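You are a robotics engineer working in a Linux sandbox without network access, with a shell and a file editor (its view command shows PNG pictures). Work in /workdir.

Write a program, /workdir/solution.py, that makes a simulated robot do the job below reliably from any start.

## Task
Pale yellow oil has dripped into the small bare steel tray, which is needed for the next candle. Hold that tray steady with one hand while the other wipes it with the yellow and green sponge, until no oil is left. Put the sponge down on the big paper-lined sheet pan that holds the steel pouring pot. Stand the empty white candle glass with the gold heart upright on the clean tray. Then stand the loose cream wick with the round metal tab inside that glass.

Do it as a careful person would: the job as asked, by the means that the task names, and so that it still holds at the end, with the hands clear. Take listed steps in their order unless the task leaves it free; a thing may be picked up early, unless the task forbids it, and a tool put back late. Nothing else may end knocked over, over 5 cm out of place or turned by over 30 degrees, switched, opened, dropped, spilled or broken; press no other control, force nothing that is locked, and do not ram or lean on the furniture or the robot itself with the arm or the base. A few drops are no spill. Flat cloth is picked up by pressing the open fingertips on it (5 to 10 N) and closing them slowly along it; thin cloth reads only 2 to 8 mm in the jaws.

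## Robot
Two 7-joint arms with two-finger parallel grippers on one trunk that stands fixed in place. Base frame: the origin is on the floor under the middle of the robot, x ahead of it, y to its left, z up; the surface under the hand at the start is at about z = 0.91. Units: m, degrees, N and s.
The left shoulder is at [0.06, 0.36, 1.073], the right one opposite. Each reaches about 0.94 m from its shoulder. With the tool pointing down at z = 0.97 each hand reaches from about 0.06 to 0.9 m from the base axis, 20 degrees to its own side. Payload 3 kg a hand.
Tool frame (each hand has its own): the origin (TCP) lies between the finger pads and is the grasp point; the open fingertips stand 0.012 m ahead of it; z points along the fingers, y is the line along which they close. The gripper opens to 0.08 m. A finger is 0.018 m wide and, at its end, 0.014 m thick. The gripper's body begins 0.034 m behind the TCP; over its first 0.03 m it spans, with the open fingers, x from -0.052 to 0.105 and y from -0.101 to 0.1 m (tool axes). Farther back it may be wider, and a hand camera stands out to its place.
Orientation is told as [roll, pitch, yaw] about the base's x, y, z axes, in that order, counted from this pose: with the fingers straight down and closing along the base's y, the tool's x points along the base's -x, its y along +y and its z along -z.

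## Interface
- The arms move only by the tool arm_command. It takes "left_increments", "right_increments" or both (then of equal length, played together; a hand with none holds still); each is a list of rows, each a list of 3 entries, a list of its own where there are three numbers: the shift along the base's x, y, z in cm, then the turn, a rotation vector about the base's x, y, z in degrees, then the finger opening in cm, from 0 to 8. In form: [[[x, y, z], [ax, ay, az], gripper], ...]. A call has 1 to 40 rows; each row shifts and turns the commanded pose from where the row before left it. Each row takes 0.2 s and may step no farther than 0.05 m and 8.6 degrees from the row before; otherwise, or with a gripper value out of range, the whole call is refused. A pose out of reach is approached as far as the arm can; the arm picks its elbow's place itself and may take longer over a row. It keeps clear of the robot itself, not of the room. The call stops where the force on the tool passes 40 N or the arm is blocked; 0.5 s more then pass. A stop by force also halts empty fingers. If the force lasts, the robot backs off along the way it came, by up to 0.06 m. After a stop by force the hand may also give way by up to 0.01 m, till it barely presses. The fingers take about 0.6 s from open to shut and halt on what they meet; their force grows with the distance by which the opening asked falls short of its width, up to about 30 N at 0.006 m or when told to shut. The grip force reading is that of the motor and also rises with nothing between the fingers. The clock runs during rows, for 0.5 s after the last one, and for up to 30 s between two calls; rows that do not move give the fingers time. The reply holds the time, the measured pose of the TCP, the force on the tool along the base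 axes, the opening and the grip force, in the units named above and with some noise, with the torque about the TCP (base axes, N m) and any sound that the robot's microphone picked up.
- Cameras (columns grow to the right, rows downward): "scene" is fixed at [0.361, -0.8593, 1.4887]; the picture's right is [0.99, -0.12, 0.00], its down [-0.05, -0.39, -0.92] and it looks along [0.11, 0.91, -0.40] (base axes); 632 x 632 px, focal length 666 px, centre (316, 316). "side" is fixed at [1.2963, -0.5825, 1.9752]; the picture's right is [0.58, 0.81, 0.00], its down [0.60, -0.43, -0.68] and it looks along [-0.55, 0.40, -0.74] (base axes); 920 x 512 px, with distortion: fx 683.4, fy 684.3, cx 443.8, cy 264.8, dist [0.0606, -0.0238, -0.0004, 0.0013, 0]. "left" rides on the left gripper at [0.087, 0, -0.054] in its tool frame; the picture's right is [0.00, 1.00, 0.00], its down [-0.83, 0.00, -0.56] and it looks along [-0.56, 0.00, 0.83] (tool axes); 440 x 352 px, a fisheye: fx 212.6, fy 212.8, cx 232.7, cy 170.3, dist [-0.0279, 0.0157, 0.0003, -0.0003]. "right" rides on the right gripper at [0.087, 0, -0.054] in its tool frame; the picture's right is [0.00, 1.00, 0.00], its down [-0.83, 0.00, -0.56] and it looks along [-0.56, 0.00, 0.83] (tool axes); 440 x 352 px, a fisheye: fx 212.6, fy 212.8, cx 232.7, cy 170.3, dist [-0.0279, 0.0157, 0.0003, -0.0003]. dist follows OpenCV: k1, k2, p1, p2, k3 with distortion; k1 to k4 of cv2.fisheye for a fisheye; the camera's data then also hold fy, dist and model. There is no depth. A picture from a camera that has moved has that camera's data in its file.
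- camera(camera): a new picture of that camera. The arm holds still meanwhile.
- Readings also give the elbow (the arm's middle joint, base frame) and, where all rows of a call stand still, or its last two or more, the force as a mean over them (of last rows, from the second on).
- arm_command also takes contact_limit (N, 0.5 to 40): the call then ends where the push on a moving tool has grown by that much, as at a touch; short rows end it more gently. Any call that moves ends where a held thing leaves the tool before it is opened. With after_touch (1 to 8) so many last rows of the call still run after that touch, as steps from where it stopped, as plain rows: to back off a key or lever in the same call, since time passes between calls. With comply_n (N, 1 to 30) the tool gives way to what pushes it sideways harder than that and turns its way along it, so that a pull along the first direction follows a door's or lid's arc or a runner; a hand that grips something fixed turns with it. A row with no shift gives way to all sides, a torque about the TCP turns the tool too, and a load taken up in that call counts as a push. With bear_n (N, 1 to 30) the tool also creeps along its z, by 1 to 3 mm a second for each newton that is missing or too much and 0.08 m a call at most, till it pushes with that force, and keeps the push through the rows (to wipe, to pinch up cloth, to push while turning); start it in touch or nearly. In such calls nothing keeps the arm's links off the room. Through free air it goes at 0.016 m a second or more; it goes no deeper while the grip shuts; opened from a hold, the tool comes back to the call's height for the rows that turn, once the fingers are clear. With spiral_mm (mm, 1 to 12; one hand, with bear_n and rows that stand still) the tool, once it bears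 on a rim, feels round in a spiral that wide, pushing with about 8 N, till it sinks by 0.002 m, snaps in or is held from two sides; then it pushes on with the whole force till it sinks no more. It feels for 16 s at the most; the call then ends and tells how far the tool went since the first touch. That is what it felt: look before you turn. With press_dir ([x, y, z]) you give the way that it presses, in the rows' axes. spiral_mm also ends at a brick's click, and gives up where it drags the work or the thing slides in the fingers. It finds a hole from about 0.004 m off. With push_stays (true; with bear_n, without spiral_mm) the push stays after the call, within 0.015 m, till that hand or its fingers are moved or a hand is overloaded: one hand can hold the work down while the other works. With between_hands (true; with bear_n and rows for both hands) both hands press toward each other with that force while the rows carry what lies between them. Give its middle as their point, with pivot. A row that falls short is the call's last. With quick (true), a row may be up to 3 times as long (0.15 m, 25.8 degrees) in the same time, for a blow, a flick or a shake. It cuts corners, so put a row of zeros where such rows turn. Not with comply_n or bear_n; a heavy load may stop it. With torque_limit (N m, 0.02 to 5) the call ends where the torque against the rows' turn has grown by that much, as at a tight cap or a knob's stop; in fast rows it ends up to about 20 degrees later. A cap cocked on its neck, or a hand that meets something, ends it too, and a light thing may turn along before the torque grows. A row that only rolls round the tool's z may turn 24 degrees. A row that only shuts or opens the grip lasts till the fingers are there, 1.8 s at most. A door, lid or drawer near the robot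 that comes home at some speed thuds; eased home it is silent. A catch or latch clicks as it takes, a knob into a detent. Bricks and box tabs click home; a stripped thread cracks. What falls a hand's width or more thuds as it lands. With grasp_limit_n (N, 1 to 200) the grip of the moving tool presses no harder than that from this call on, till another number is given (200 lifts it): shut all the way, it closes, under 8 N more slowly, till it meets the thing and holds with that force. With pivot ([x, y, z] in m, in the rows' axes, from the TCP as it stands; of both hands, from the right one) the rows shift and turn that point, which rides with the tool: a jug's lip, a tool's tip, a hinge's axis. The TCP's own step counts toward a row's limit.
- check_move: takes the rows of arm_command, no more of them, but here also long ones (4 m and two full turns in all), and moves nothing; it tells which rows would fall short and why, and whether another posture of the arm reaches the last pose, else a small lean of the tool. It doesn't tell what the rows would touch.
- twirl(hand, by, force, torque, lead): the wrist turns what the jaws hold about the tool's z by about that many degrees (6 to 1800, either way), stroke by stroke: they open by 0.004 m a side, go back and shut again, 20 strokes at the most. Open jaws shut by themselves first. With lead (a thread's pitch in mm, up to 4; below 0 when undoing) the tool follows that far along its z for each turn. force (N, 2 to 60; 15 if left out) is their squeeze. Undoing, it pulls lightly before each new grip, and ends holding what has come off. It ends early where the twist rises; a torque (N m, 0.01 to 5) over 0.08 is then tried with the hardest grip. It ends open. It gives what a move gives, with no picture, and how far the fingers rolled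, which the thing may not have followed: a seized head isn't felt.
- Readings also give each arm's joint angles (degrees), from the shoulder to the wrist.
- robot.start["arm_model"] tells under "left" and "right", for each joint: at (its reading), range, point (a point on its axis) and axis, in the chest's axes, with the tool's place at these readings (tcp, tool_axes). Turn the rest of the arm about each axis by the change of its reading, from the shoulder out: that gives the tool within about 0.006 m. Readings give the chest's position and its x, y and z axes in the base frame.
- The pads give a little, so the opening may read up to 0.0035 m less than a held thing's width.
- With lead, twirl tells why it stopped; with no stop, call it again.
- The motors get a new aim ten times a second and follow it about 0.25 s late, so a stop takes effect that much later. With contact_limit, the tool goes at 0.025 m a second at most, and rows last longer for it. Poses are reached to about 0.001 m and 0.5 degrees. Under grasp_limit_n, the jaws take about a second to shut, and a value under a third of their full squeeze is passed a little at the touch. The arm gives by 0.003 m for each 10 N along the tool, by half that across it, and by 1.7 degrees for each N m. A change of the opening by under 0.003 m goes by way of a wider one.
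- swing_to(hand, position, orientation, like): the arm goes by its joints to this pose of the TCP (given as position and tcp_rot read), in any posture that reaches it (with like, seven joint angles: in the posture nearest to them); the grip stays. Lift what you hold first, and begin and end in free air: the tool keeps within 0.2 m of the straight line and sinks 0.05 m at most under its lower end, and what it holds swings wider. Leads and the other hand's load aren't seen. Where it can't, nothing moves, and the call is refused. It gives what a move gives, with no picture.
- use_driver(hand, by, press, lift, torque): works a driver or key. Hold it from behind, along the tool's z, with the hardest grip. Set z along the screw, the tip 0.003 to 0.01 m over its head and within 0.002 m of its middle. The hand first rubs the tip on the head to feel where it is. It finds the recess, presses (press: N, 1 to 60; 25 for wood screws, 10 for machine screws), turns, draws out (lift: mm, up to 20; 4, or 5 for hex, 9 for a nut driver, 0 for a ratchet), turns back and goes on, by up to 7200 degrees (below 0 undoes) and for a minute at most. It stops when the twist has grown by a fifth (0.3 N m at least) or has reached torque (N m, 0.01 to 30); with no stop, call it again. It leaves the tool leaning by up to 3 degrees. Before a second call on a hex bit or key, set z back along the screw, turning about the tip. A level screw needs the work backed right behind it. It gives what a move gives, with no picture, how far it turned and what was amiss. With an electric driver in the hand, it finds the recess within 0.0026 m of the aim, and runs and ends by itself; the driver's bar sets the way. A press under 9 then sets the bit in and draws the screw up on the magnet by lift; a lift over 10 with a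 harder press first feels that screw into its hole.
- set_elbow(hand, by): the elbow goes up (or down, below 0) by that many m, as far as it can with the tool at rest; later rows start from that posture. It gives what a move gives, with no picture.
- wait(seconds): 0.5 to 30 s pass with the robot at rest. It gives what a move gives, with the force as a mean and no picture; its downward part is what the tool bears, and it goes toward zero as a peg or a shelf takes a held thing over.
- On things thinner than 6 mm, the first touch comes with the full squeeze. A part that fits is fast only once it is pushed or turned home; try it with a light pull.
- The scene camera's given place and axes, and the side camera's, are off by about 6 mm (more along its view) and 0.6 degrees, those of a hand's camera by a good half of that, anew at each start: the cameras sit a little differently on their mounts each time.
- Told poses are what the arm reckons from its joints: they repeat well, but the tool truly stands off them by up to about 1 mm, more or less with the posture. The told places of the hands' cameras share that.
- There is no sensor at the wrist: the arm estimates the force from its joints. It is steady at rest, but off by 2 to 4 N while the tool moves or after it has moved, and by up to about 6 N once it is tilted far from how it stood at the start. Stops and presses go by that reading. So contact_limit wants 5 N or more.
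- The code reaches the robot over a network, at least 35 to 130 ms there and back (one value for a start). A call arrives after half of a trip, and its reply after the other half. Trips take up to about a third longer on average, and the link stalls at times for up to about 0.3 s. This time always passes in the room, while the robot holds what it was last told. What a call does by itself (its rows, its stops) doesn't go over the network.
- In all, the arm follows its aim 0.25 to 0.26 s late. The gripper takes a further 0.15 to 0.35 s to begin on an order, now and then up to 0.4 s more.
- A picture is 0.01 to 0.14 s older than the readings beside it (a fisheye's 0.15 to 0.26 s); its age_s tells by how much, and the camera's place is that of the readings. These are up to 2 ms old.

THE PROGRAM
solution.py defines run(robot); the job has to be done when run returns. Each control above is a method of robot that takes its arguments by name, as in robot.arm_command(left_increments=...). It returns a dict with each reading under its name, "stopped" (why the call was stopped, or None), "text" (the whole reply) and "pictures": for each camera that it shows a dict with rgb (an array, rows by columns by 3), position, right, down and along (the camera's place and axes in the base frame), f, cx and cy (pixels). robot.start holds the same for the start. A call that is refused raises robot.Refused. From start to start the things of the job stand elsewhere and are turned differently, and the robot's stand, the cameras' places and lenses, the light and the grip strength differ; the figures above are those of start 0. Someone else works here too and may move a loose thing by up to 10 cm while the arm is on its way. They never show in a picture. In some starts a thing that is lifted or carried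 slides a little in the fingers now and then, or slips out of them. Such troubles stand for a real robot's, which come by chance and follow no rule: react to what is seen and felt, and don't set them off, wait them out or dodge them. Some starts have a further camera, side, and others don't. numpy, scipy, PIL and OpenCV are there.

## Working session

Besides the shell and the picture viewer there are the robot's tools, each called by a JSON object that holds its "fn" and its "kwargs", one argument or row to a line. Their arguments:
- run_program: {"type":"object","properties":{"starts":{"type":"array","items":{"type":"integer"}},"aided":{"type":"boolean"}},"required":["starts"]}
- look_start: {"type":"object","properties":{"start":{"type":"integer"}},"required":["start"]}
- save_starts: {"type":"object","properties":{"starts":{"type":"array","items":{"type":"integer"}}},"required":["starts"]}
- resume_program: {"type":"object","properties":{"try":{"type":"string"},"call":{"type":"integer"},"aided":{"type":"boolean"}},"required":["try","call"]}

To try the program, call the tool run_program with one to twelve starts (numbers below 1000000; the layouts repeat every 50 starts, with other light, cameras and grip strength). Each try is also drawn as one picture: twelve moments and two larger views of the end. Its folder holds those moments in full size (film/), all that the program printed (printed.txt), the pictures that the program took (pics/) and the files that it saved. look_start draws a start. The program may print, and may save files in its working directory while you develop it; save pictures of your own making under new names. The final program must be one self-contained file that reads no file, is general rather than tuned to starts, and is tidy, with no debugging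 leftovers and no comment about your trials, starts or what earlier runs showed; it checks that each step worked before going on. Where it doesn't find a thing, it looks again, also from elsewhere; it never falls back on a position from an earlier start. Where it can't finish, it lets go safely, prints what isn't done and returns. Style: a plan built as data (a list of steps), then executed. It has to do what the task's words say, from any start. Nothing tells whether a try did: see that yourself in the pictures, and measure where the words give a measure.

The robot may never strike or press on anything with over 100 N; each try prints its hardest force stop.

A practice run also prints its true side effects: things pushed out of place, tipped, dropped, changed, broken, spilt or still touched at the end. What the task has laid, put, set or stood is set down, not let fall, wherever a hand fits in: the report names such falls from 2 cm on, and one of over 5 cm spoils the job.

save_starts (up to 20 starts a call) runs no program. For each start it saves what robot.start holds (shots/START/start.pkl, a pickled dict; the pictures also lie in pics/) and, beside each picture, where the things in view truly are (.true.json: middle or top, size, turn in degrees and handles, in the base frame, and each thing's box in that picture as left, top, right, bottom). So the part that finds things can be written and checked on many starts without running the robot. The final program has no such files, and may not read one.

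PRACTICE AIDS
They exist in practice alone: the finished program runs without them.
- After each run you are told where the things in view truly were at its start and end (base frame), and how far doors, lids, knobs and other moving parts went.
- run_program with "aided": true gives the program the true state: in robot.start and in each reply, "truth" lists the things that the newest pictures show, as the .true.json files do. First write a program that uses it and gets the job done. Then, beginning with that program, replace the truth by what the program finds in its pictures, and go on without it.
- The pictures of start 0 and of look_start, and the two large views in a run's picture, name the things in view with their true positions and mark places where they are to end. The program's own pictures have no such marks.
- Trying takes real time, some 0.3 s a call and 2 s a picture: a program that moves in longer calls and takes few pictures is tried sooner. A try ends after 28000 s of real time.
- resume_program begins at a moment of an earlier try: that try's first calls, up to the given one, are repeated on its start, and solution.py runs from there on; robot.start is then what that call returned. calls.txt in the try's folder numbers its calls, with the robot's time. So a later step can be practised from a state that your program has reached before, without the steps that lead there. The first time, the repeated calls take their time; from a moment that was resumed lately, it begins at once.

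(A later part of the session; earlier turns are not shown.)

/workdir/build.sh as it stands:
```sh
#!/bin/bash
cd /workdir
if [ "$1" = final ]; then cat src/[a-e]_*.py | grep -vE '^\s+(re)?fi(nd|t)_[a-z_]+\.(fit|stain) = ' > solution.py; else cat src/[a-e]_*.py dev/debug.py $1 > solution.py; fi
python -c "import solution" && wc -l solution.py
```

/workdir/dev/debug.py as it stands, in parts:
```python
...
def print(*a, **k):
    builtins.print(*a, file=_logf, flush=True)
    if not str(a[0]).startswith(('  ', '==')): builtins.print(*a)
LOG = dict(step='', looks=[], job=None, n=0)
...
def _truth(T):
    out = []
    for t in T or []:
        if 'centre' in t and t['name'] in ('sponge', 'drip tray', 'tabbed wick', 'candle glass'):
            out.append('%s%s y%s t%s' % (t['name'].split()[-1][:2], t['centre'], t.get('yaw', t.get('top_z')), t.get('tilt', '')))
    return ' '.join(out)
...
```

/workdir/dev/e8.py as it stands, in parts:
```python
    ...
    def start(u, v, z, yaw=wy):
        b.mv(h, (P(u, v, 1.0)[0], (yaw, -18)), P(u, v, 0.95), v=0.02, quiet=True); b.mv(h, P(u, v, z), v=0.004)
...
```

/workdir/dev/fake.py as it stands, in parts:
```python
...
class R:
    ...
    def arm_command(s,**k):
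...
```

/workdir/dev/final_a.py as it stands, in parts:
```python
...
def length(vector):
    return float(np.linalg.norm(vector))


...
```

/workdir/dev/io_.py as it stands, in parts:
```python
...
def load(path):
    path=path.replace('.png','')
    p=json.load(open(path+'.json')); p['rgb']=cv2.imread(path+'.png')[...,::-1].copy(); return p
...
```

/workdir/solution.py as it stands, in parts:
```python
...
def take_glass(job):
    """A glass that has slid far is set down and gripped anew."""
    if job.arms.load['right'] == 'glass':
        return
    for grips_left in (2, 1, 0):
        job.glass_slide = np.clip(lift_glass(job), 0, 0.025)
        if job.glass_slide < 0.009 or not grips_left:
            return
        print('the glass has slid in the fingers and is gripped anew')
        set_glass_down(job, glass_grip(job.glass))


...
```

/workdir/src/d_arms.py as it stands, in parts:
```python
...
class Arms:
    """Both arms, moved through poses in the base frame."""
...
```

{"fn": "resume_program", "kwargs": {
  "try": "041_start34",
  "call": 37,
  "aided": true
}}

```text
start 34: the program ran to its end; ended at 89 s after 21 calls; force stops 0; side effects: none; picture: runs/051_start34/film.png
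truly, at the start (base frame, m): sponge middle [0.407, -0.13, 0.926]; drip tray middle [0.483, 0.137, 0.915], turned 111.0 degrees; front sheet pan top [0.785, -0.074, 0.912], turned -91.0 degrees; candle glass middle [0.766, -0.009, 0.956], turned -91.0 degrees; drip tray top [0.48, 0.136, 0.912], turned 111.0 degrees; tabbed wick middle [0.799, -0.077, 0.918], turned -91.0 degrees; kitchen scale tare button middle [0.644, 0.465, 0.929], slid to -0.0 (shut 0.0, open 0.002); curled label strip middle [0.682, 0.031, 0.927], turned -91.0 degrees; stirring stick middle [0.788, -0.193, 0.914], turned -2.0 degrees; kitchen scale middle [0.73, 0.52, 0.919], turned -90.0 degrees; stirring stick middle [0.79, -0.244, 0.914], turned -3.0 degrees; sheet pan middle [0.785, -0.074, 0.923], turned -91.0 degrees; parchment liner middle [0.793, -0.074, 0.914], its own corners [[0.64, 0.137, 0.913], [0.635, -0.281, 0.913], [0.939, -0.263, 0.932], [0.943, 0.111, 0.93]], 100% lying open; candle glass middle [0.768, 0.093, 0.956], turned -91.0 degrees; beaker middle [0.884, -0.186, 0.947], turned 95.0 degrees; beaker middle [0.888, -0.243, 0.947], turned 95.0 degrees
truly, at the end (base frame, m): sponge middle [0.701, -0.145, 0.929]; drip tray middle [0.483, 0.137, 0.915], turned 111.0 degrees; front sheet pan top [0.785, -0.074, 0.912], turned -91.0 degrees; candle glass middle [0.487, 0.142, 0.957], turned -79.0 degrees; drip tray top [0.48, 0.136, 0.912], turned 111.0 degrees; tabbed wick middle [0.799, -0.078, 0.918], turned -91.0 degrees; curled label strip middle [0.683, 0.031, 0.927], turned -91.0 degrees; kitchen scale tare button middle [0.644, 0.465, 0.929], slid to -0.0 (shut 0.0, open 0.002); candle glass middle [0.768, 0.093, 0.956], turned -91.0 degrees; thermometer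 key middle [0.65, 0.662, 0.924], slid to -0.0 (shut 0.0, open 0.002); kitchen scale middle [0.73, 0.52, 0.919], turned -90.0 degrees; sheet pan middle [0.785, -0.074, 0.923], turned -91.0 degrees; parchment liner middle [0.794, -0.074, 0.914], its own corners [[0.641, 0.137, 0.913], [0.635, -0.281, 0.913], [0.939, -0.263, 0.932], [0.943, 0.111, 0.931]], 100% lying open; probe thermometer middle [0.65, 0.76, 0.917], turned -90.0 degrees; pouring pot middle [0.869, 0.03, 0.972], turned 89.0 degrees
truly, parts that move: kitchen scale tare button slides from 0 (shut) to 2 (open) mm: -0 at the start, -0 to -0 on the way, -0 at the end; thermometer key slides from 0 (shut) to 2 (open) mm: -0 at the start, -0 to -0 on the way, -0 at the end
True
sp[0.701, -0.145, 0.929] y0.945 t tr[0.483, 0.137, 0.915] y111.0 t0 gl[0.487, 0.142, 0.957] y-79.0 t0 wi[0.799, -0.078, 0.918] y-91.0 t93 gl[0.768, 0.093, 0.956] y-91.0 t0
END t 89.1
```

```bash
cd /workdir; cut -c1-230 runs/051_start34/log.txt | sed 's/q \[[^]]*\]//'; cat > dev/x_slide.py <<'E'

# ---- test harness: loosens the jaws on purpose while a thing is carried, to try the recovery
FAULTS = FAULTS_IN
_send0 = Arms._send
_hang0 = glass_hang
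def glass_hang(*a):
    d = _hang0(*a); print('  > hang', round(d, 3), _truth(LOG['job'].arms.readings.get('truth'))); return d
def _send(self, tracks, **o):
    thing, kind = FAULTS.get(LOG['step'], (None, None))
    for h, tr in tracks.items():
        if thing and self.load[h] == thing and length(tr[-1].position - tr[0].position) > 0.04 and not o:
            del FAULTS[LOG['step']]
            rng = np.random.default_rng(int(1e6 * self.robot.start['right_position'][0] + 1e4 * self.robot.start['left_position'][2]) + len(FAULTS))
            moving = [k for k in range(1, len(tr)) if length(tr[k].position - tr[k - 1].position) > 1e-4]
            k = int(rng.choice(moving[1:]))
            _send0(self, {g: t[:k + 1] for g, t in tracks.items()})
            print('fault: %s %s in %s at' % (thing, kind, LOG['step']), self.readings[h + '_position'])
            self.robot.arm_command(**{h + '_increments': [[[0, 0, 0], [0, 0, 0], 8 if thing == 'sponge' else 1.6]] * 3})
            return _send0(self, {g: [t[k]] * 4 for g, t in tracks.items()})
    return _send0(self, tracks, **o)
Arms._send = _send
E
```

```text
== take_glass t=60.6 sp[0.701, -0.145, 0.929] y0.945 t tr[0.483, 0.137, 0.915] y111.0 t0 gl[0.766, -0.009, 0.956] y-91.0 t0 wi[0.799, -0.077, 0.918] y-91.0 t93 gl[0.768, 0.093, 0.956] y-91.0 t0
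     65.5 r n16 [0.7854, -0.0428, 1.0754] [26.0, -22.0, -0.0] e1.0 F [-0.6, 0.1, 0.1] w 0.0344 0.1    
     65.5 l n19 [0.3791, 0.5006, 1.2201] [-45.0, -0.0, -0.0] e1.1 F [0.4, 0.0, -2.7] w 0.0744 0.0    
  > find_glass [0] [0.7695, -0.0062] fit [0.86, -0.18] 
     67.0 r n2 [0.7859, -0.0402, 1.0218] [26.0, -22.0, 0.0] e1.0 F [-0.3, 0.5, -0.4] w 0.0344 0.0    
     70.0 r n12 [0.7863, -0.0397, 0.9767] [27.0, -22.0, -0.0] e0.6 F [-0.2, 0.0, -0.5] w 0.0344 0.1  ['contact_limit']  
     71.4 r n0 [0.7861, -0.0397, 0.9767] [27.0, -22.0, 0.0] e0.2 F [-0.8, 0.3, 0.1] w 0.0044 22.4    
  > hang 0.045 sp[0.701, -0.145, 0.929] y0.945 t tr[0.483, 0.137, 0.915] y111.0 t0 gl[0.771, -0.006, 0.956] y-99.0 t0 wi[0.799, -0.078, 0.918] y-91.0 t93 gl[0.768, 0.093, 0.956] y-91.0 t0
     73.1 r n4 [0.7867, -0.0407, 1.0219] [27.0, -22.0, -0.0] e0.5 F [-0.9, -0.6, -4.4] w 0.0041 21.9    
  > hang 0.053 sp[0.701, -0.145, 0.929] y0.945 t tr[0.483, 0.137, 0.915] y111.0 t0 gl[0.774, -0.006, 0.992] y-102.0 t6 wi[0.799, -0.078, 0.918] y-91.0 t93 gl[0.768, 0.093, 0.956] y-91.0 t0
== stand_glass_on_tray t=73.1 sp[0.701, -0.145, 0.929] y0.945 t tr[0.483, 0.137, 0.915] y111.0 t0 gl[0.774, -0.006, 0.992] y-102.0 t6 wi[0.799, -0.078, 0.918] y-91.0 t93 gl[0.768, 0.093, 0.956] y-91.0 t0
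     78.0 r n21 [0.5117, 0.1164, 1.025] [49.0, -22.0, 0.0] e1.0 F [-1.0, -0.5, -2.9] w 0.0041 22.2    
     79.0 r n1 [0.5117, 0.1156, 1.0242] [50.0, -22.0, 0.0] e0.9 F [-0.9, 0.1, -4.2] w 0.0041 22.1    
     80.7 l n5 [0.4631, 0.46, 1.1601] [-80.0, -12.0, 0.0] e0.1 F [-0.7, 0.6, 0.4] w 0.0744 0.0    
  > find_tray [3] [0.4843, 0.1462, 110.9245] fit 0.75 
     83.7 r n14 [0.5123, 0.1155, 0.9904] [50.0, -22.0, 0.0] e21.4 F [-0.7, -0.1, -2.2] w 0.0041 21.9  ['contact_limit'] stopped in row 11 (right hand): touch, as far along as the tool got 
     84.9 r n0 [0.5122, 0.1156, 0.9904] [50.0, -22.0, -0.0] e0.1 F [-0.7, -0.4, 0.5] w 0.01 0.1    
     86.1 r n0 [0.5122, 0.1156, 0.9904] [50.0, -22.0, -0.0] e0.0 F [-0.4, -0.7, 0.1] w 0.034 0.2    
     88.0 r n6 [0.5123, 0.1153, 1.0951] [50.0, -22.0, 0.0] e0.3 F [0.0, -0.6, 0.1] w 0.034 0.1    
== check_glass_on_tray t=88.0 sp[0.701, -0.145, 0.929] y0.945 t tr[0.483, 0.137, 0.915] y111.0 t0 gl[0.487, 0.142, 0.957] y-79.0 t0 wi[0.799, -0.078, 0.918] y-91.0 t93 gl[0.768, 0.093, 0.956] y-91.0 t0
  > find_glass [4] [0.4897, 0.1475] fit [0.85, -0.07] 
     89.1 l n0 [0.4629, 0.4603, 1.1602] [-80.0, -12.0, 0.0] e0.0 F [-0.2, 0.2, -0.8] w 0.0744 0.1    
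  > find_tray [5] [0.4836, 0.1456, 110.5518] fit 0.75 
True
sp[0.701, -0.145, 0.929] y0.945 t tr[0.483, 0.137, 0.915] y111.0 t0 gl[0.487, 0.142, 0.957] y-79.0 t0 wi[0.799, -0.078, 0.918] y-91.0 t93 gl[0.768, 0.093, 0.956] y-91.0 t0
END t 89.1
```

```bash
cd /workdir; grep -E " 58\.[0-9] s" runs/042_start34/calls.txt
```

```text
36 58.4 s arm_command
37 58.5 s camera
```

{"fn": "resume_program", "kwargs": {
  "try": "042_start34",
  "call": 37,
  "aided": true
}}

```text
start 34: the program ran to its end; ended at 88 s after 21 calls; force stops 0; side effects: none; picture: runs/052_start34/film.png
truly, at the start (base frame, m): sponge middle [0.407, -0.13, 0.926]; drip tray middle [0.483, 0.137, 0.915], turned 111.0 degrees; front sheet pan top [0.785, -0.074, 0.912], turned -91.0 degrees; candle glass middle [0.766, -0.009, 0.956], turned -91.0 degrees; drip tray top [0.48, 0.136, 0.912], turned 111.0 degrees; tabbed wick middle [0.799, -0.077, 0.918], turned -91.0 degrees; kitchen scale tare button middle [0.644, 0.465, 0.929], slid to -0.0 (shut 0.0, open 0.002); curled label strip middle [0.682, 0.031, 0.927], turned -91.0 degrees; stirring stick middle [0.788, -0.193, 0.914], turned -2.0 degrees; kitchen scale middle [0.73, 0.52, 0.919], turned -90.0 degrees; stirring stick middle [0.79, -0.244, 0.914], turned -3.0 degrees; sheet pan middle [0.785, -0.074, 0.923], turned -91.0 degrees; parchment liner middle [0.793, -0.074, 0.914], its own corners [[0.64, 0.137, 0.913], [0.635, -0.281, 0.913], [0.939, -0.263, 0.932], [0.943, 0.111, 0.93]], 100% lying open; candle glass middle [0.768, 0.093, 0.956], turned -91.0 degrees; beaker middle [0.884, -0.186, 0.947], turned 95.0 degrees; beaker middle [0.888, -0.243, 0.947], turned 95.0 degrees
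truly, at the end (base frame, m): sponge middle [0.701, -0.146, 0.929]; drip tray middle [0.483, 0.137, 0.915], turned 111.0 degrees; front sheet pan top [0.785, -0.074, 0.912], turned -91.0 degrees; candle glass middle [0.484, 0.14, 0.957], turned -78.0 degrees; drip tray top [0.48, 0.136, 0.912], turned 111.0 degrees; tabbed wick middle [0.799, -0.078, 0.918], turned -91.0 degrees; curled label strip middle [0.682, 0.031, 0.927], turned -91.0 degrees; kitchen scale tare button middle [0.644, 0.465, 0.929], slid to -0.0 (shut 0.0, open 0.002); candle glass middle [0.768, 0.093, 0.956], turned -91.0 degrees; thermometer key middle [0.65, 0.662, 0.924], slid to -0.0 (shut 0.0, open 0.002); kitchen scale middle [0.73, 0.52, 0.919], turned -90.0 degrees; sheet pan middle [0.785, -0.074, 0.923], turned -91.0 degrees; parchment liner middle [0.793, -0.074, 0.914], its own corners [[0.64, 0.137, 0.913], [0.635, -0.281, 0.913], [0.939, -0.263, 0.932], [0.943, 0.111, 0.93]], 100% lying open; probe thermometer middle [0.65, 0.76, 0.917], turned -90.0 degrees; pouring pot middle [0.869, 0.03, 0.972], turned 89.0 degrees
truly, parts that move: kitchen scale tare button slides from 0 (shut) to 2 (open) mm: -0 at the start, -0 to -0 on the way, -0 at the end; thermometer key slides from 0 (shut) to 2 (open) mm: -0 at the start, -0 to -0 on the way, -0 at the end
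True
sp[0.701, -0.146, 0.929] y0.945 t tr[0.483, 0.137, 0.915] y111.0 t0 gl[0.484, 0.14, 0.957] y-78.0 t0 wi[0.799, -0.078, 0.918] y-91.0 t93 gl[0.768, 0.093, 0.956] y-91.0 t0
END t 87.8
```

```bash
cd /workdir; cut -c1-230 runs/052_start34/log.txt | sed 's/q \[[^]]*\]//' | grep -E "hang|touch|slid"
```

```text
  > hang 0.045 sp[0.701, -0.146, 0.929] y0.945 t tr[0.483, 0.137, 0.915] y111.0 t0 gl[0.772, -0.007, 0.956] y-101.0 t1 wi[0.799, -0.078, 0.918] y-91.0 t93 gl[0.768, 0.093, 0.956] y-91.0 t0
  > hang 0.045 sp[0.701, -0.146, 0.929] y0.945 t tr[0.483, 0.137, 0.915] y111.0 t0 gl[0.773, -0.007, 1.001] y-101.0 t1 wi[0.799, -0.078, 0.918] y-91.0 t93 gl[0.768, 0.093, 0.956] y-91.0 t0
     81.7 r n13 [0.5117, 0.1154, 0.9785] [50.0, -22.0, 0.0] e9.5 F [-0.7, 0.7, -1.8] w 0.0044 22.4  ['contact_limit'] stopped in row 13 (right hand): touch, as far along as the tool got 
```

```bash
cd /workdir; cp /tmp/x.py dev/x_glass.py; cat >> /tmp/x.py <<'E'
DROPS = [3, 14]
_send0 = Arms._send
def _send(self, tracks, **o):
    tr = tracks.get('right')
    if DROPS and LOG['step'] == 'stand_glass_on_tray' and self.load['right'] and tr and len(tr) > 15 and not o:
        k = DROPS.pop(0)
        _send0(self, {'right': tr[:k + 1]})
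        print('fault at', self.readings['right_position'])
        self.robot.arm_command(right_increments=[[[0, 0, 0], [0, 0, 0], 1.2]] * 3)
        return _send0(self, {'right': [tr[k]] * 4})
    return _send0(self, tracks, **o)
Arms._send = _send
E
./build.sh /tmp/x.py; sed -i 's/if job.glass_slide < 0.009 or/if job.glass_slide < 0.005 or/' solution.py
```

```text
1543 solution.py
```

{"fn": "resume_program", "kwargs": {
  "try": "041_start34",
  "call": 37,
  "aided": true
}}

```text
start 34: the program ran to its end; ended at 123 s after 46 calls; force stops 0; side effects: none; picture: runs/053_start34/film.png
truly, at the start (base frame, m): sponge middle [0.407, -0.13, 0.926]; drip tray middle [0.483, 0.137, 0.915], turned 111.0 degrees; front sheet pan top [0.785, -0.074, 0.912], turned -91.0 degrees; candle glass middle [0.766, -0.009, 0.956], turned -91.0 degrees; drip tray top [0.48, 0.136, 0.912], turned 111.0 degrees; tabbed wick middle [0.799, -0.077, 0.918], turned -91.0 degrees; kitchen scale tare button middle [0.644, 0.465, 0.929], slid to -0.0 (shut 0.0, open 0.002); curled label strip middle [0.682, 0.031, 0.927], turned -91.0 degrees; stirring stick middle [0.788, -0.193, 0.914], turned -2.0 degrees; kitchen scale middle [0.73, 0.52, 0.919], turned -90.0 degrees; stirring stick middle [0.79, -0.244, 0.914], turned -3.0 degrees; sheet pan middle [0.785, -0.074, 0.923], turned -91.0 degrees; parchment liner middle [0.793, -0.074, 0.914], its own corners [[0.64, 0.137, 0.913], [0.635, -0.281, 0.913], [0.939, -0.263, 0.932], [0.943, 0.111, 0.93]], 100% lying open; candle glass middle [0.768, 0.093, 0.956], turned -91.0 degrees; beaker middle [0.884, -0.186, 0.947], turned 95.0 degrees; beaker middle [0.888, -0.243, 0.947], turned 95.0 degrees
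truly, at the end (base frame, m): sponge middle [0.701, -0.145, 0.929]; drip tray middle [0.485, 0.137, 0.915], turned 112.0 degrees; front sheet pan top [0.785, -0.074, 0.912], turned -91.0 degrees; candle glass middle [0.485, 0.141, 0.957], turned -90.0 degrees; drip tray top [0.482, 0.136, 0.912], turned 112.0 degrees; tabbed wick middle [0.799, -0.078, 0.918], turned -91.0 degrees; curled label strip middle [0.67, 0.049, 0.927], turned -88.0 degrees; kitchen scale tare button middle [0.644, 0.465, 0.929], slid to -0.0 (shut 0.0, open 0.002); candle glass middle [0.768, 0.093, 0.956], turned -91.0 degrees; thermometer key middle [0.65, 0.662, 0.924], slid to -0.0 (shut 0.0, open 0.002); kitchen scale middle [0.73, 0.52, 0.919], turned -90.0 degrees; sheet pan middle [0.785, -0.074, 0.923], turned -91.0 degrees; parchment liner middle [0.793, -0.074, 0.914], its own corners [[0.64, 0.137, 0.913], [0.635, -0.281, 0.913], [0.939, -0.263, 0.932], [0.943, 0.111, 0.93]], 100% lying open; probe thermometer middle [0.65, 0.76, 0.917], turned -90.0 degrees; pouring pot middle [0.869, 0.03, 0.972], turned 89.0 degrees
truly, parts that move: kitchen scale tare button slides from 0 (shut) to 2 (open) mm: -0 at the start, -0 to -0 on the way, -0 at the end; thermometer key slides from 0 (shut) to 2 (open) mm: -0 at the start, -0 to -0 on the way, -0 at the end
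fault at [0.7506, -0.041, 1.0387]
stand the glass on the tray: the glass has left the right hand
fault at [0.5653, 0.0633, 1.0312]
stand the glass on the tray: the glass has left the right hand
True
sp[0.701, -0.145, 0.929] y0.945 t tr[0.485, 0.137, 0.915] y112.0 t0 gl[0.485, 0.141, 0.957] y-90.0 t0 wi[0.799, -0.078, 0.918] y-91.0 t93 gl[0.768, 0.093, 0.956] y-91.0 t0
END t 122.8
```

```bash
cd /workdir; cut -c1-250 runs/053_start34/log.txt | sed 's/q \[[^]]*\]//; s/sp\[.*t0 gl\[0.[4-7]\(.*\) wi.*/gl[..\1/' | grep -E "==|hang|touch|slid|fault|stand the|find_glass"
```

```text
== take_glass t=60.6 gl[..66, -0.009, 0.956] y-91.0 t0
  > find_glass [0] [0.7696, -0.0061] fit [0.86, -0.16] 
  > hang 0.044 gl[..72, -0.006, 0.956] y-101.0 t0
  > hang 0.046 gl[..71, -0.007, 1.001] y-101.0 t1
== stand_glass_on_tray t=73.0 gl[..71, -0.007, 1.001] y-101.0 t1
fault at [0.7506, -0.041, 1.0387]
stand the glass on the tray: the glass has left the right hand
== take_glass t=77.3 gl[..38, -0.008, 0.956] y-101.0 t0
  > find_glass [3] [0.7423, -0.0089] fit [0.88, -0.28] 
  > find_glass [4] [0.743, -0.0055] fit [0.85, -0.17] 
  > hang 0.045 gl[..45, -0.005, 0.956] y-112.0 t0
  > hang 0.045 gl[..45, -0.006, 1.0] y-112.0 t1
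== stand_glass_on_tray t=89.7 gl[..45, -0.006, 1.0] y-112.0 t1
fault at [0.5653, 0.0633, 1.0312]
stand the glass on the tray: the glass has left the right hand
== take_glass t=96.3 gl[..23, 0.096, 0.957] y-85.0 t0
  > find_glass [7] [0.5278, 0.0963] fit [0.88, -0.19] 
  > find_glass [8] [0.5248, 0.1009] fit [0.85, 0.0] 
  > hang 0.109 gl[..28, 0.101, 0.958] y-95.0 t0
  > hang 0.109 gl[..27, 0.101, 1.001] y-95.0 t1
== stand_glass_on_tray t=110.1 gl[..27, 0.101, 1.001] y-95.0 t1
    116.8 r n12 [0.512, 0.1154, 0.9776] [50.0, -22.0, 0.0] e8.6 F [-0.7, -0.3, -1.7] w 0.0052 21.6  ['contact_limit'] stopped in row 12 (right hand): touch, as far along as the tool got 
== check_glass_on_tray t=121.4 gl[..85, 0.141, 0.957] y-90.0 t0
  > find_glass [12] [0.487, 0.1466] fit [0.85, -0.08] 
```

```bash
cd /workdir; ./build.sh dev/x_glass.py; sed -i 's/if job.glass_slide < 0.009 or/if job.glass_slide < -1 or/' solution.py
```

```text
1531 solution.py
```

{"fn": "resume_program", "kwargs": {
  "try": "041_start34",
  "call": 37,
  "aided": true
}}

```text
start 34: the program ran to its end; ended at 123 s after 45 calls; force stops 0; side effects: none; picture: runs/054_start34/film.png
truly, at the start (base frame, m): sponge middle [0.407, -0.13, 0.926]; drip tray middle [0.483, 0.137, 0.915], turned 111.0 degrees; front sheet pan top [0.785, -0.074, 0.912], turned -91.0 degrees; candle glass middle [0.766, -0.009, 0.956], turned -91.0 degrees; drip tray top [0.48, 0.136, 0.912], turned 111.0 degrees; tabbed wick middle [0.799, -0.077, 0.918], turned -91.0 degrees; kitchen scale tare button middle [0.644, 0.465, 0.929], slid to -0.0 (shut 0.0, open 0.002); curled label strip middle [0.682, 0.031, 0.927], turned -91.0 degrees; stirring stick middle [0.788, -0.193, 0.914], turned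 -2.0 degrees; kitchen scale middle [0.73, 0.52, 0.919], turned -90.0 degrees; stirring stick middle [0.79, -0.244, 0.914], turned -3.0 degrees; sheet pan middle [0.785, -0.074, 0.923], turned -91.0 degrees; parchment liner middle [0.793, -0.074, 0.914], its own corners [[0.64, 0.137, 0.913], [0.635, -0.281, 0.913], [0.939, -0.263, 0.932], [0.943, 0.111, 0.93]], 100% lying open; candle glass middle [0.768, 0.093, 0.956], turned -91.0 degrees; beaker middle [0.884, -0.186, 0.947], turned 95.0 degrees; beaker middle [0.888, -0.243, 0.947], turned 95.0 degrees
truly, at the end (base frame, m): sponge middle [0.701, -0.145, 0.929]; drip tray middle [0.483, 0.137, 0.915], turned 111.0 degrees; front sheet pan top [0.785, -0.074, 0.912], turned -91.0 degrees; candle glass middle [0.484, 0.14, 0.957], turned -95.0 degrees; drip tray top [0.48, 0.136, 0.912], turned 111.0 degrees; tabbed wick middle [0.799, -0.078, 0.918], turned -91.0 degrees; curled label strip middle [0.682, 0.031, 0.927], turned -91.0 degrees; kitchen scale tare button middle [0.644, 0.465, 0.929], slid to -0.0 (shut 0.0, open 0.002); candle glass middle [0.768, 0.093, 0.956], turned -91.0 degrees; thermometer key middle [0.65, 0.662, 0.924], slid to -0.0 (shut 0.0, open 0.002); kitchen scale middle [0.73, 0.52, 0.919], turned -90.0 degrees; sheet pan middle [0.785, -0.074, 0.923], turned -91.0 degrees; parchment liner middle [0.794, -0.074, 0.914], its own corners [[0.641, 0.137, 0.913], [0.635, -0.281, 0.913], [0.939, -0.263, 0.932], [0.943, 0.111, 0.931]], 100% lying open; probe thermometer middle [0.65, 0.76, 0.917], turned -90.0 degrees; pouring pot middle [0.869, 0.03, 0.972], turned 89.0 degrees
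truly, parts that move: kitchen scale tare button slides from 0 (shut) to 2 (open) mm: -0 at the start, -0 to -0 on the way, -0 at the end; thermometer key slides from 0 (shut) to 2 (open) mm: -0 at the start, -0 to -0 on the way, -0 at the end
the glass has slid in the fingers and is gripped anew
the glass has slid in the fingers and is gripped anew
True
sp[0.701, -0.145, 0.929] y0.945 t tr[0.483, 0.137, 0.915] y111.0 t0 gl[0.484, 0.14, 0.957] y-95.0 t0 wi[0.799, -0.078, 0.918] y-91.0 t93 gl[0.768, 0.093, 0.956] y-91.0 t0
END t 123.1
```

```bash
cd /workdir; cut -c1-250 runs/054_start34/log.txt | sed 's/q \[[^]]*\]//; s/sp\[.*t0 gl\[0.[4-7]\(.*\) wi.*/gl[..\1/' | grep -E "==|hang|touch|slid|fault|stand the|find_glass"; cat >> dev/debug.py <<'E'
_hang1 = glass_hang
def glass_hang(*a):
    d = _hang1(*a); print('  > glass_hang', round(d, 3)); return d
E
./build.sh final; cp solution.py dev/final_b.py; ./build.sh
```

```text
== take_glass t=60.6 gl[..66, -0.009, 0.956] y-91.0 t0
  > find_glass [0] [0.7696, -0.0061] fit [0.86, -0.16] 
  > hang 0.045 gl[..72, -0.007, 0.956] y-100.0 t0
  > hang 0.045 gl[..72, -0.007, 1.001] y-100.0 t2
the glass has slid in the fingers and is gripped anew
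     76.8 r n14 [0.7865, -0.0407, 0.9774] [27.0, -22.0, 0.0] e8.4 F [-0.3, 0.3, -2.4] w 0.0044 22.4  ['contact_limit'] stopped in row 14 (right hand): touch, as far along as the tool got 
  > find_glass [3] [0.7753, -0.0046] fit [0.88, -0.24] 
  > hang 0.044 gl[..78, -0.004, 0.956] y-110.0 t0
  > hang 0.045 gl[..78, -0.005, 1.0] y-110.0 t1
the glass has slid in the fingers and is gripped anew
     93.4 r n14 [0.7923, -0.0383, 0.9777] [26.0, -22.0, 0.0] e8.7 F [-0.8, 0.3, -1.5] w 0.0052 21.9  ['contact_limit'] stopped in row 14 (right hand): touch, as far along as the tool got 
  > find_glass [6] [0.7811, -0.0007] fit [0.88, 0.01] 
  > hang 0.045 gl[..82, -0.002, 0.956] y-118.0 t0
  > hang 0.045 gl[..82, -0.001, 1.002] y-118.0 t1
== stand_glass_on_tray t=106.4 gl[..82, -0.001, 1.002] y-118.0 t1
    117.1 r n12 [0.5126, 0.1155, 0.9775] [50.0, -22.0, 0.0] e8.5 F [-0.1, 0.8, -1.5] w 0.0052 22.1  ['contact_limit'] stopped in row 12 (right hand): touch, as far along as the tool got 
== check_glass_on_tray t=121.9 gl[..84, 0.14, 0.957] y-95.0 t0
  > find_glass [10] [0.487, 0.1458] fit [0.84, -0.22] 
1442 solution.py
1520 solution.py
```

{"fn": "run_program", "kwargs": {
  "starts": [84,80,116,134,103,108,121,125],
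  "aided": true
}}

```text
start 84: the program ran to its end; ended at 154 s after 104 calls; force stops 0; side effects: none; picture: runs/055_start84/film.png
truly, at the start (base frame, m): sponge middle [0.407, -0.13, 0.926]; drip tray middle [0.483, 0.137, 0.915], turned 111.0 degrees; front sheet pan top [0.785, -0.074, 0.912], turned -91.0 degrees; candle glass middle [0.766, -0.009, 0.956], turned -91.0 degrees; drip tray top [0.48, 0.136, 0.912], turned 111.0 degrees; tabbed wick middle [0.799, -0.077, 0.918], turned -91.0 degrees; candle glass middle [0.768, 0.093, 0.956], turned -91.0 degrees; curled label strip middle [0.682, 0.031, 0.927], turned -91.0 degrees; kitchen scale tare button middle [0.644, 0.465, 0.929], slid to -0.0 (shut 0.0, open 0.002); stirring stick middle [0.79, -0.244, 0.914], turned -3.0 degrees; stirring stick middle [0.788, -0.193, 0.914], turned -2.0 degrees
truly, at the end (base frame, m): sponge middle [0.702, -0.151, 0.929]; drip tray middle [0.483, 0.137, 0.915], turned 111.0 degrees; front sheet pan top [0.785, -0.074, 0.912], turned -91.0 degrees; candle glass middle [0.487, 0.154, 0.957], turned -68.0 degrees; drip tray top [0.48, 0.136, 0.912], turned 111.0 degrees; tabbed wick middle [0.491, 0.16, 1.005], turned 67.0 degrees; kitchen scale tare button middle [0.644, 0.465, 0.929], slid to -0.0 (shut 0.0, open 0.002); fig candle middle [0.68, -0.61, 0.954], turned -90.0 degrees; tool drawer middle [0.537, -0.48, 0.829], slid to 0.0 (shut 0.0, open 0.3); thermometer key middle [0.65, 0.662, 0.924], slid to -0.0 (shut 0.0, open 0.002)
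truly, parts that move: kitchen scale tare button slides from 0 (shut) to 2 (open) mm: -0 at the start, -0 to -0 on the way, -0 at the end; label drawer slides from 0 (shut) to 300 (open) mm: 0 at the start, 0 to 0 on the way, 0 at the end; tool drawer slides from 0 (shut) to 300 (open) mm: 0 at the start, 0 to 0 on the way, 0 at the end; thermometer key slides from 0 (shut) to 2 (open) mm: -0 at the start, -0 to -0 on the way, -0 at the end
Done.
END t 153.5

start 80: the program ran to its end; ended at 155 s after 103 calls; force stops 0; side effects: none; picture: runs/055_start80/film.png
truly, at the start (base frame, m): sponge middle [0.488, -0.162, 0.926]; drip tray middle [0.533, 0.122, 0.915], turned -8.0 degrees; front sheet pan top [0.835, -0.074, 0.912], turned -91.0 degrees; candle glass middle [0.816, -0.009, 0.956], turned -91.0 degrees; drip tray top [0.533, 0.125, 0.912], turned -8.0 degrees; tabbed wick middle [0.849, -0.077, 0.918], turned -91.0 degrees; curled label strip middle [0.732, 0.031, 0.927], turned -91.0 degrees
truly, at the end (base frame, m): sponge middle [0.741, -0.14, 0.929]; drip tray middle [0.533, 0.122, 0.915], turned -8.0 degrees; front sheet pan top [0.835, -0.074, 0.912], turned -91.0 degrees; candle glass middle [0.53, 0.117, 0.957], turned -83.0 degrees; drip tray top [0.533, 0.124, 0.912], turned -8.0 degrees; tabbed wick middle [0.541, 0.14, 1.005], turned 55.0 degrees; kitchen scale tare button middle [0.694, 0.465, 0.929], slid to -0.0 (shut 0.0, open 0.002); tool drawer middle [0.587, -0.48, 0.829], slid to 0.0 (shut 0.0, open 0.3)
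truly, parts that move: label drawer slides from 0 (shut) to 300 (open) mm: 0 at the start, 0 to 0 on the way, 0 at the end; tool drawer slides from 0 (shut) to 300 (open) mm: 0 at the start, 0 to 0 on the way, 0 at the end; kitchen scale tare button slides from 0 (shut) to 2 (open) mm: -0 at the start, -0 to -0 on the way, -0 at the end; thermometer key slides from 0 (shut) to 2 (open) mm: -0 at the start, -0 to -0 on the way, -0 at the end
Done.
END t 155.2

start 116: the program ran to its end; ended at 73 s after 44 calls; force stops 0; side effects: none; picture: runs/055_start116/film.png
truly, at the start (base frame, m): sponge middle [0.348, -0.085, 0.926]; drip tray middle [0.429, 0.136, 0.915], turned 62.0 degrees; front sheet pan top [0.735, -0.074, 0.912], turned -91.0 degrees; candle glass middle [0.716, -0.009, 0.956], turned -91.0 degrees; drip tray top [0.426, 0.137, 0.912], turned 62.0 degrees; tabbed wick middle [0.749, -0.077, 0.918], turned -91.0 degrees; kitchen scale tare button middle [0.594, 0.465, 0.929], slid to -0.0 (shut 0.0, open 0.002); curled label strip middle [0.632, 0.031, 0.927], turned -91.0 degrees; stirring stick middle [0.738, -0.193, 0.914], turned -2.0 degrees; sheet pan middle [0.735, -0.074, 0.923], turned -91.0 degrees; stirring stick middle [0.74, -0.244, 0.914], turned -3.0 degrees; candle glass middle [0.718, 0.093, 0.956], turned -91.0 degrees; parchment liner middle [0.743, -0.074, 0.914], its own corners [[0.59, 0.137, 0.913], [0.585, -0.281, 0.913], [0.889, -0.263, 0.932], [0.893, 0.111, 0.93]], 100% lying open; beaker middle [0.834, -0.186, 0.947], turned 95.0 degrees; beaker middle [0.838, -0.243, 0.947], turned 95.0 degrees
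truly, at the end (base frame, m): sponge middle [0.348, -0.085, 0.926]; drip tray middle [0.429, 0.136, 0.915], turned 62.0 degrees; front sheet pan top [0.735, -0.074, 0.912], turned -91.0 degrees; candle glass middle [0.716, -0.009, 0.956], turned -91.0 degrees; drip tray top [0.426, 0.137, 0.912], turned 62.0 degrees; tabbed wick middle [0.749, -0.077, 0.918], turned -91.0 degrees; kitchen scale tare button middle [0.594, 0.465, 0.929], slid to -0.0 (shut 0.0, open 0.002); fig candle middle [0.63, -0.61, 0.954], turned -90.0 degrees; thermometer key middle [0.6, 0.662, 0.924], slid to -0.0 (shut 0.0, open 0.002); tool drawer middle [0.487, -0.48, 0.829], slid to 0.0 (shut 0.0, open 0.3); probe thermometer middle [0.6, 0.76, 0.917], turned -90.0 degrees; kitchen scale middle [0.68, 0.52, 0.919], turned -90.0 degrees; pine candle middle [0.65, -0.73, 0.954], turned -90.0 degrees
truly, parts that move: kitchen scale tare button slides from 0 (shut) to 2 (open) mm: -0 at the start, -0 to -0 on the way, -0 at the end; label drawer slides from 0 (shut) to 300 (open) mm: 0 at the start, 0 to 0 on the way, 0 at the end; tool drawer slides from 0 (shut) to 300 (open) mm: 0 at the start, 0 to 0 on the way, 0 at the end; thermometer key slides from 0 (shut) to 2 (open) mm: -0 at the start, -0 to -0 on the way, -0 at the end
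put the sponge down on the sheet pan: no bare paper is to be seen for the sponge
put the sponge down on the sheet pan: no bare paper is to be seen for the sponge
put the sponge down on the sheet pan: no bare paper is to be seen for the sponge
put the sponge down on the sheet pan: no bare paper is to be seen for the sponge
Not done: put the sponge down on the sheet pan; stand the glass on the tray; stand the wick in the glass
END t 72.8

start 134: the program ran to its end; ended at 99 s after 55 calls; force stops 0; side effects: none; picture: runs/055_start134/film.png
truly, at the start (base frame, m): sponge middle [0.407, -0.13, 0.926]; drip tray middle [0.483, 0.137, 0.915], turned 111.0 degrees; front sheet pan top [0.785, -0.074, 0.912], turned -91.0 degrees; candle glass middle [0.766, -0.009, 0.956], turned -91.0 degrees; drip tray top [0.48, 0.136, 0.912], turned 111.0 degrees; tabbed wick middle [0.799, -0.077, 0.918], turned -91.0 degrees; candle glass middle [0.768, 0.093, 0.956], turned -91.0 degrees; curled label strip middle [0.682, 0.031, 0.927], turned -91.0 degrees; kitchen scale tare button middle [0.644, 0.465, 0.929], slid to -0.0 (shut 0.0, open 0.002); pouring pot middle [0.869, 0.03, 0.972], turned 89.0 degrees; kitchen scale middle [0.73, 0.52, 0.919], turned -90.0 degrees; stirring stick middle [0.79, -0.244, 0.914], turned -3.0 degrees; stirring stick middle [0.788, -0.193, 0.914], turned -2.0 degrees
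truly, at the end (base frame, m): sponge middle [0.4, -0.13, 0.926]; drip tray middle [0.483, 0.137, 0.915], turned 111.0 degrees; front sheet pan top [0.785, -0.074, 0.912], turned -91.0 degrees; candle glass middle [0.766, -0.009, 0.956], turned -91.0 degrees; drip tray top [0.48, 0.136, 0.912], turned 111.0 degrees; tabbed wick middle [0.799, -0.077, 0.918], turned -91.0 degrees; kitchen scale tare button middle [0.644, 0.465, 0.929], slid to -0.0 (shut 0.0, open 0.002); fig candle middle [0.68, -0.61, 0.954], turned -90.0 degrees; tool drawer middle [0.537, -0.48, 0.829], slid to 0.0 (shut 0.0, open 0.3); probe thermometer middle [0.65, 0.76, 0.917], turned -90.0 degrees
truly, parts that move: kitchen scale tare button slides from 0 (shut) to 2 (open) mm: -0 at the start, -0 to -0 on the way, -0 at the end; label drawer slides from 0 (shut) to 300 (open) mm: 0 at the start, 0 to 0 on the way, 0 at the end; tool drawer slides from 0 (shut) to 300 (open) mm: 0 at the start, 0 to 0 on the way, 0 at the end
wipe the oil out of the tray: the left hand didn't close on the sponge
put the sponge down on the sheet pan: something lies where the sponge was to go
put the sponge down on the sheet pan: no bare paper is to be seen for the sponge
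put the sponge down on the sheet pan: something lies where the sponge was to go
put the sponge down on the sheet pan: no bare paper is to be seen for the sponge
Not done: put the sponge down on the sheet pan; stand the glass on the tray; stand the wick in the glass
END t 99.0

start 103: the program ran to its end; ended at 172 s after 102 calls; force stops 0; side effects: none; picture: runs/055_start103/film.png
truly, at the start (base frame, m): sponge middle [0.511, -0.031, 0.926]; drip tray middle [0.452, 0.125, 0.915], turned 179.0 degrees; front sheet pan top [0.785, -0.074, 0.912], turned -91.0 degrees; candle glass middle [0.766, -0.009, 0.956], turned -91.0 degrees; drip tray top [0.452, 0.122, 0.912], turned 179.0 degrees; tabbed wick middle [0.799, -0.077, 0.918], turned -91.0 degrees
truly, at the end (base frame, m): sponge middle [0.702, -0.146, 0.929]; drip tray middle [0.452, 0.125, 0.915], turned 179.0 degrees; front sheet pan top [0.785, -0.074, 0.912], turned -91.0 degrees; candle glass middle [0.45, 0.13, 0.957], turned -79.0 degrees; drip tray top [0.452, 0.122, 0.912], turned 179.0 degrees; tabbed wick middle [0.456, 0.13, 1.005], turned 63.0 degrees; kitchen scale tare button middle [0.644, 0.465, 0.929], slid to -0.0 (shut 0.0, open 0.002); fig candle middle [0.68, -0.61, 0.954], turned -90.0 degrees; tool drawer middle [0.537, -0.48, 0.829], slid to 0.0 (shut 0.0, open 0.3); thermometer key middle [0.65, 0.662, 0.924], slid to -0.0 (shut 0.0, open 0.002); probe thermometer middle [0.65, 0.76, 0.917], turned -90.0 degrees
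truly, parts that move: label drawer slides from 0 (shut) to 300 (open) mm: 0 at the start, 0 to 0 on the way, 0 at the end; kitchen scale tare button slides from 0 (shut) to 2 (open) mm: -0 at the start, -0 to -0 on the way, -0 at the end; thermometer key slides from 0 (shut) to 2 (open) mm: -0 at the start, -0 to -0 on the way, -0 at the end; tool drawer slides from 0 (shut) to 300 (open) mm: 0 at the start, 0 to 0 on the way, 0 at the end
Done.
END t 171.6

start 108: the program ran to its end; ended at 154 s after 101 calls; force stops 0; side effects: none; picture: runs/055_start108/film.png
truly, at the start (base frame, m): sponge middle [0.538, -0.232, 0.926]; drip tray middle [0.462, 0.078, 0.915], turned -108.0 degrees; front sheet pan top [0.785, -0.124, 0.912], turned -91.0 degrees; candle glass middle [0.766, -0.059, 0.956], turned -91.0 degrees; drip tray top [0.465, 0.077, 0.912], turned -108.0 degrees; tabbed wick middle [0.799, -0.127, 0.918], turned -91.0 degrees; curled label strip middle [0.682, -0.019, 0.927], turned -91.0 degrees
truly, at the end (base frame, m): sponge middle [0.698, -0.192, 0.929]; drip tray middle [0.462, 0.078, 0.915], turned -108.0 degrees; front sheet pan top [0.785, -0.124, 0.912], turned -91.0 degrees; candle glass middle [0.461, 0.072, 0.957], turned -69.0 degrees; drip tray top [0.465, 0.077, 0.912], turned -108.0 degrees; tabbed wick middle [0.465, 0.068, 1.005], turned 55.0 degrees; kitchen scale tare button middle [0.644, 0.415, 0.929], slid to -0.0 (shut 0.0, open 0.002); thermometer key middle [0.65, 0.612, 0.924], slid to -0.0 (shut 0.0, open 0.002); tool drawer middle [0.537, -0.53, 0.829], slid to 0.0 (shut 0.0, open 0.3); probe thermometer middle [0.65, 0.71, 0.917], turned -90.0 degrees; fig candle middle [0.68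, -0.66, 0.954], turned -90.0 degrees
truly, parts that move: label drawer slides from 0 (shut) to 300 (open) mm: 0 at the start, 0 to 0 on the way, 0 at the end; tool drawer slides from 0 (shut) to 300 (open) mm: 0 at the start, 0 to 0 on the way, 0 at the end; kitchen scale tare button slides from 0 (shut) to 2 (open) mm: -0 at the start, -0 to -0 on the way, -0 at the end; thermometer key slides from 0 (shut) to 2 (open) mm: -0 at the start, -0 to -0 on the way, -0 at the end
Done.
END t 153.7

start 121: the program ran to its end; ended at 163 s after 105 calls; force stops 0; side effects: none; picture: runs/055_start121/film.png
truly, at the start (base frame, m): sponge middle [0.469, 0.017, 0.926]; drip tray middle [0.47, 0.18, 0.915], turned -90.0 degrees; front sheet pan top [0.785, -0.024, 0.912], turned -91.0 degrees; candle glass middle [0.766, 0.041, 0.956], turned -91.0 degrees; drip tray top [0.473, 0.18, 0.912], turned -90.0 degrees; tabbed wick middle [0.799, -0.027, 0.918], turned -91.0 degrees
truly, at the end (base frame, m): sponge middle [0.71, -0.097, 0.929]; drip tray middle [0.47, 0.18, 0.915], turned -90.0 degrees; front sheet pan top [0.785, -0.024, 0.912], turned -91.0 degrees; candle glass middle [0.469, 0.182, 0.957], turned -75.0 degrees; drip tray top [0.473, 0.18, 0.912], turned -90.0 degrees; tabbed wick middle [0.472, 0.184, 1.005], turned 58.0 degrees; kitchen scale tare button middle [0.644, 0.515, 0.929], slid to -0.0 (shut 0.0, open 0.002); fig candle middle [0.68, -0.56, 0.954], turned -90.0 degrees; tool drawer middle [0.537, -0.43, 0.829], slid to 0.0 (shut 0.0, open 0.3)
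truly, parts that move: kitchen scale tare button slides from 0 (shut) to 2 (open) mm: -0 at the start, -0 to -0 on the way, -0 at the end; label drawer slides from 0 (shut) to 300 (open) mm: 0 at the start, 0 to 0 on the way, 0 at the end; tool drawer slides from 0 (shut) to 300 (open) mm: 0 at the start, 0 to 0 on the way, 0 at the end; thermometer key slides from 0 (shut) to 2 (open) mm: -0 at the start, -0 to -0 on the way, -0 at the end
Done.
END t 163.2

start 125: the program ran to its end; ended at 154 s after 103 calls; force stops 0; side effects: none; picture: runs/055_start125/film.png
truly, at the start (base frame, m): sponge middle [0.482, -0.15, 0.926]; drip tray middle [0.47, 0.13, 0.915], turned -90.0 degrees; front sheet pan top [0.785, -0.074, 0.912], turned -91.0 degrees; candle glass middle [0.766, -0.009, 0.956], turned -91.0 degrees; drip tray top [0.473, 0.13, 0.912], turned -90.0 degrees; tabbed wick middle [0.799, -0.077, 0.918], turned -91.0 degrees
truly, at the end (base frame, m): sponge middle [0.699, -0.143, 0.929]; drip tray middle [0.47, 0.13, 0.915], turned -90.0 degrees; front sheet pan top [0.785, -0.074, 0.912], turned -91.0 degrees; candle glass middle [0.471, 0.131, 0.957], turned -71.0 degrees; drip tray top [0.473, 0.13, 0.912], turned -90.0 degrees; tabbed wick middle [0.476, 0.128, 1.005], turned 55.0 degrees; kitchen scale tare button middle [0.644, 0.465, 0.929], slid to -0.0 (shut 0.0, open 0.002); fig candle middle [0.68, -0.61, 0.954], turned -90.0 degrees; tool drawer middle [0.537, -0.48, 0.829], slid to 0.0 (shut 0.0, open 0.3)
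truly, parts that move: label drawer slides from 0 (shut) to 300 (open) mm: 0 at the start, 0 to 0 on the way, 0 at the end; kitchen scale tare button slides from 0 (shut) to 2 (open) mm: -0 at the start, -0 to -0 on the way, -0 at the end; tool drawer slides from 0 (shut) to 300 (open) mm: 0 at the start, 0 to 0 on the way, 0 at the end; thermometer key slides from 0 (shut) to 2 (open) mm: -0 at the start, -0 to -0 on the way, -0 at the end
Done.
END t 154.4
```

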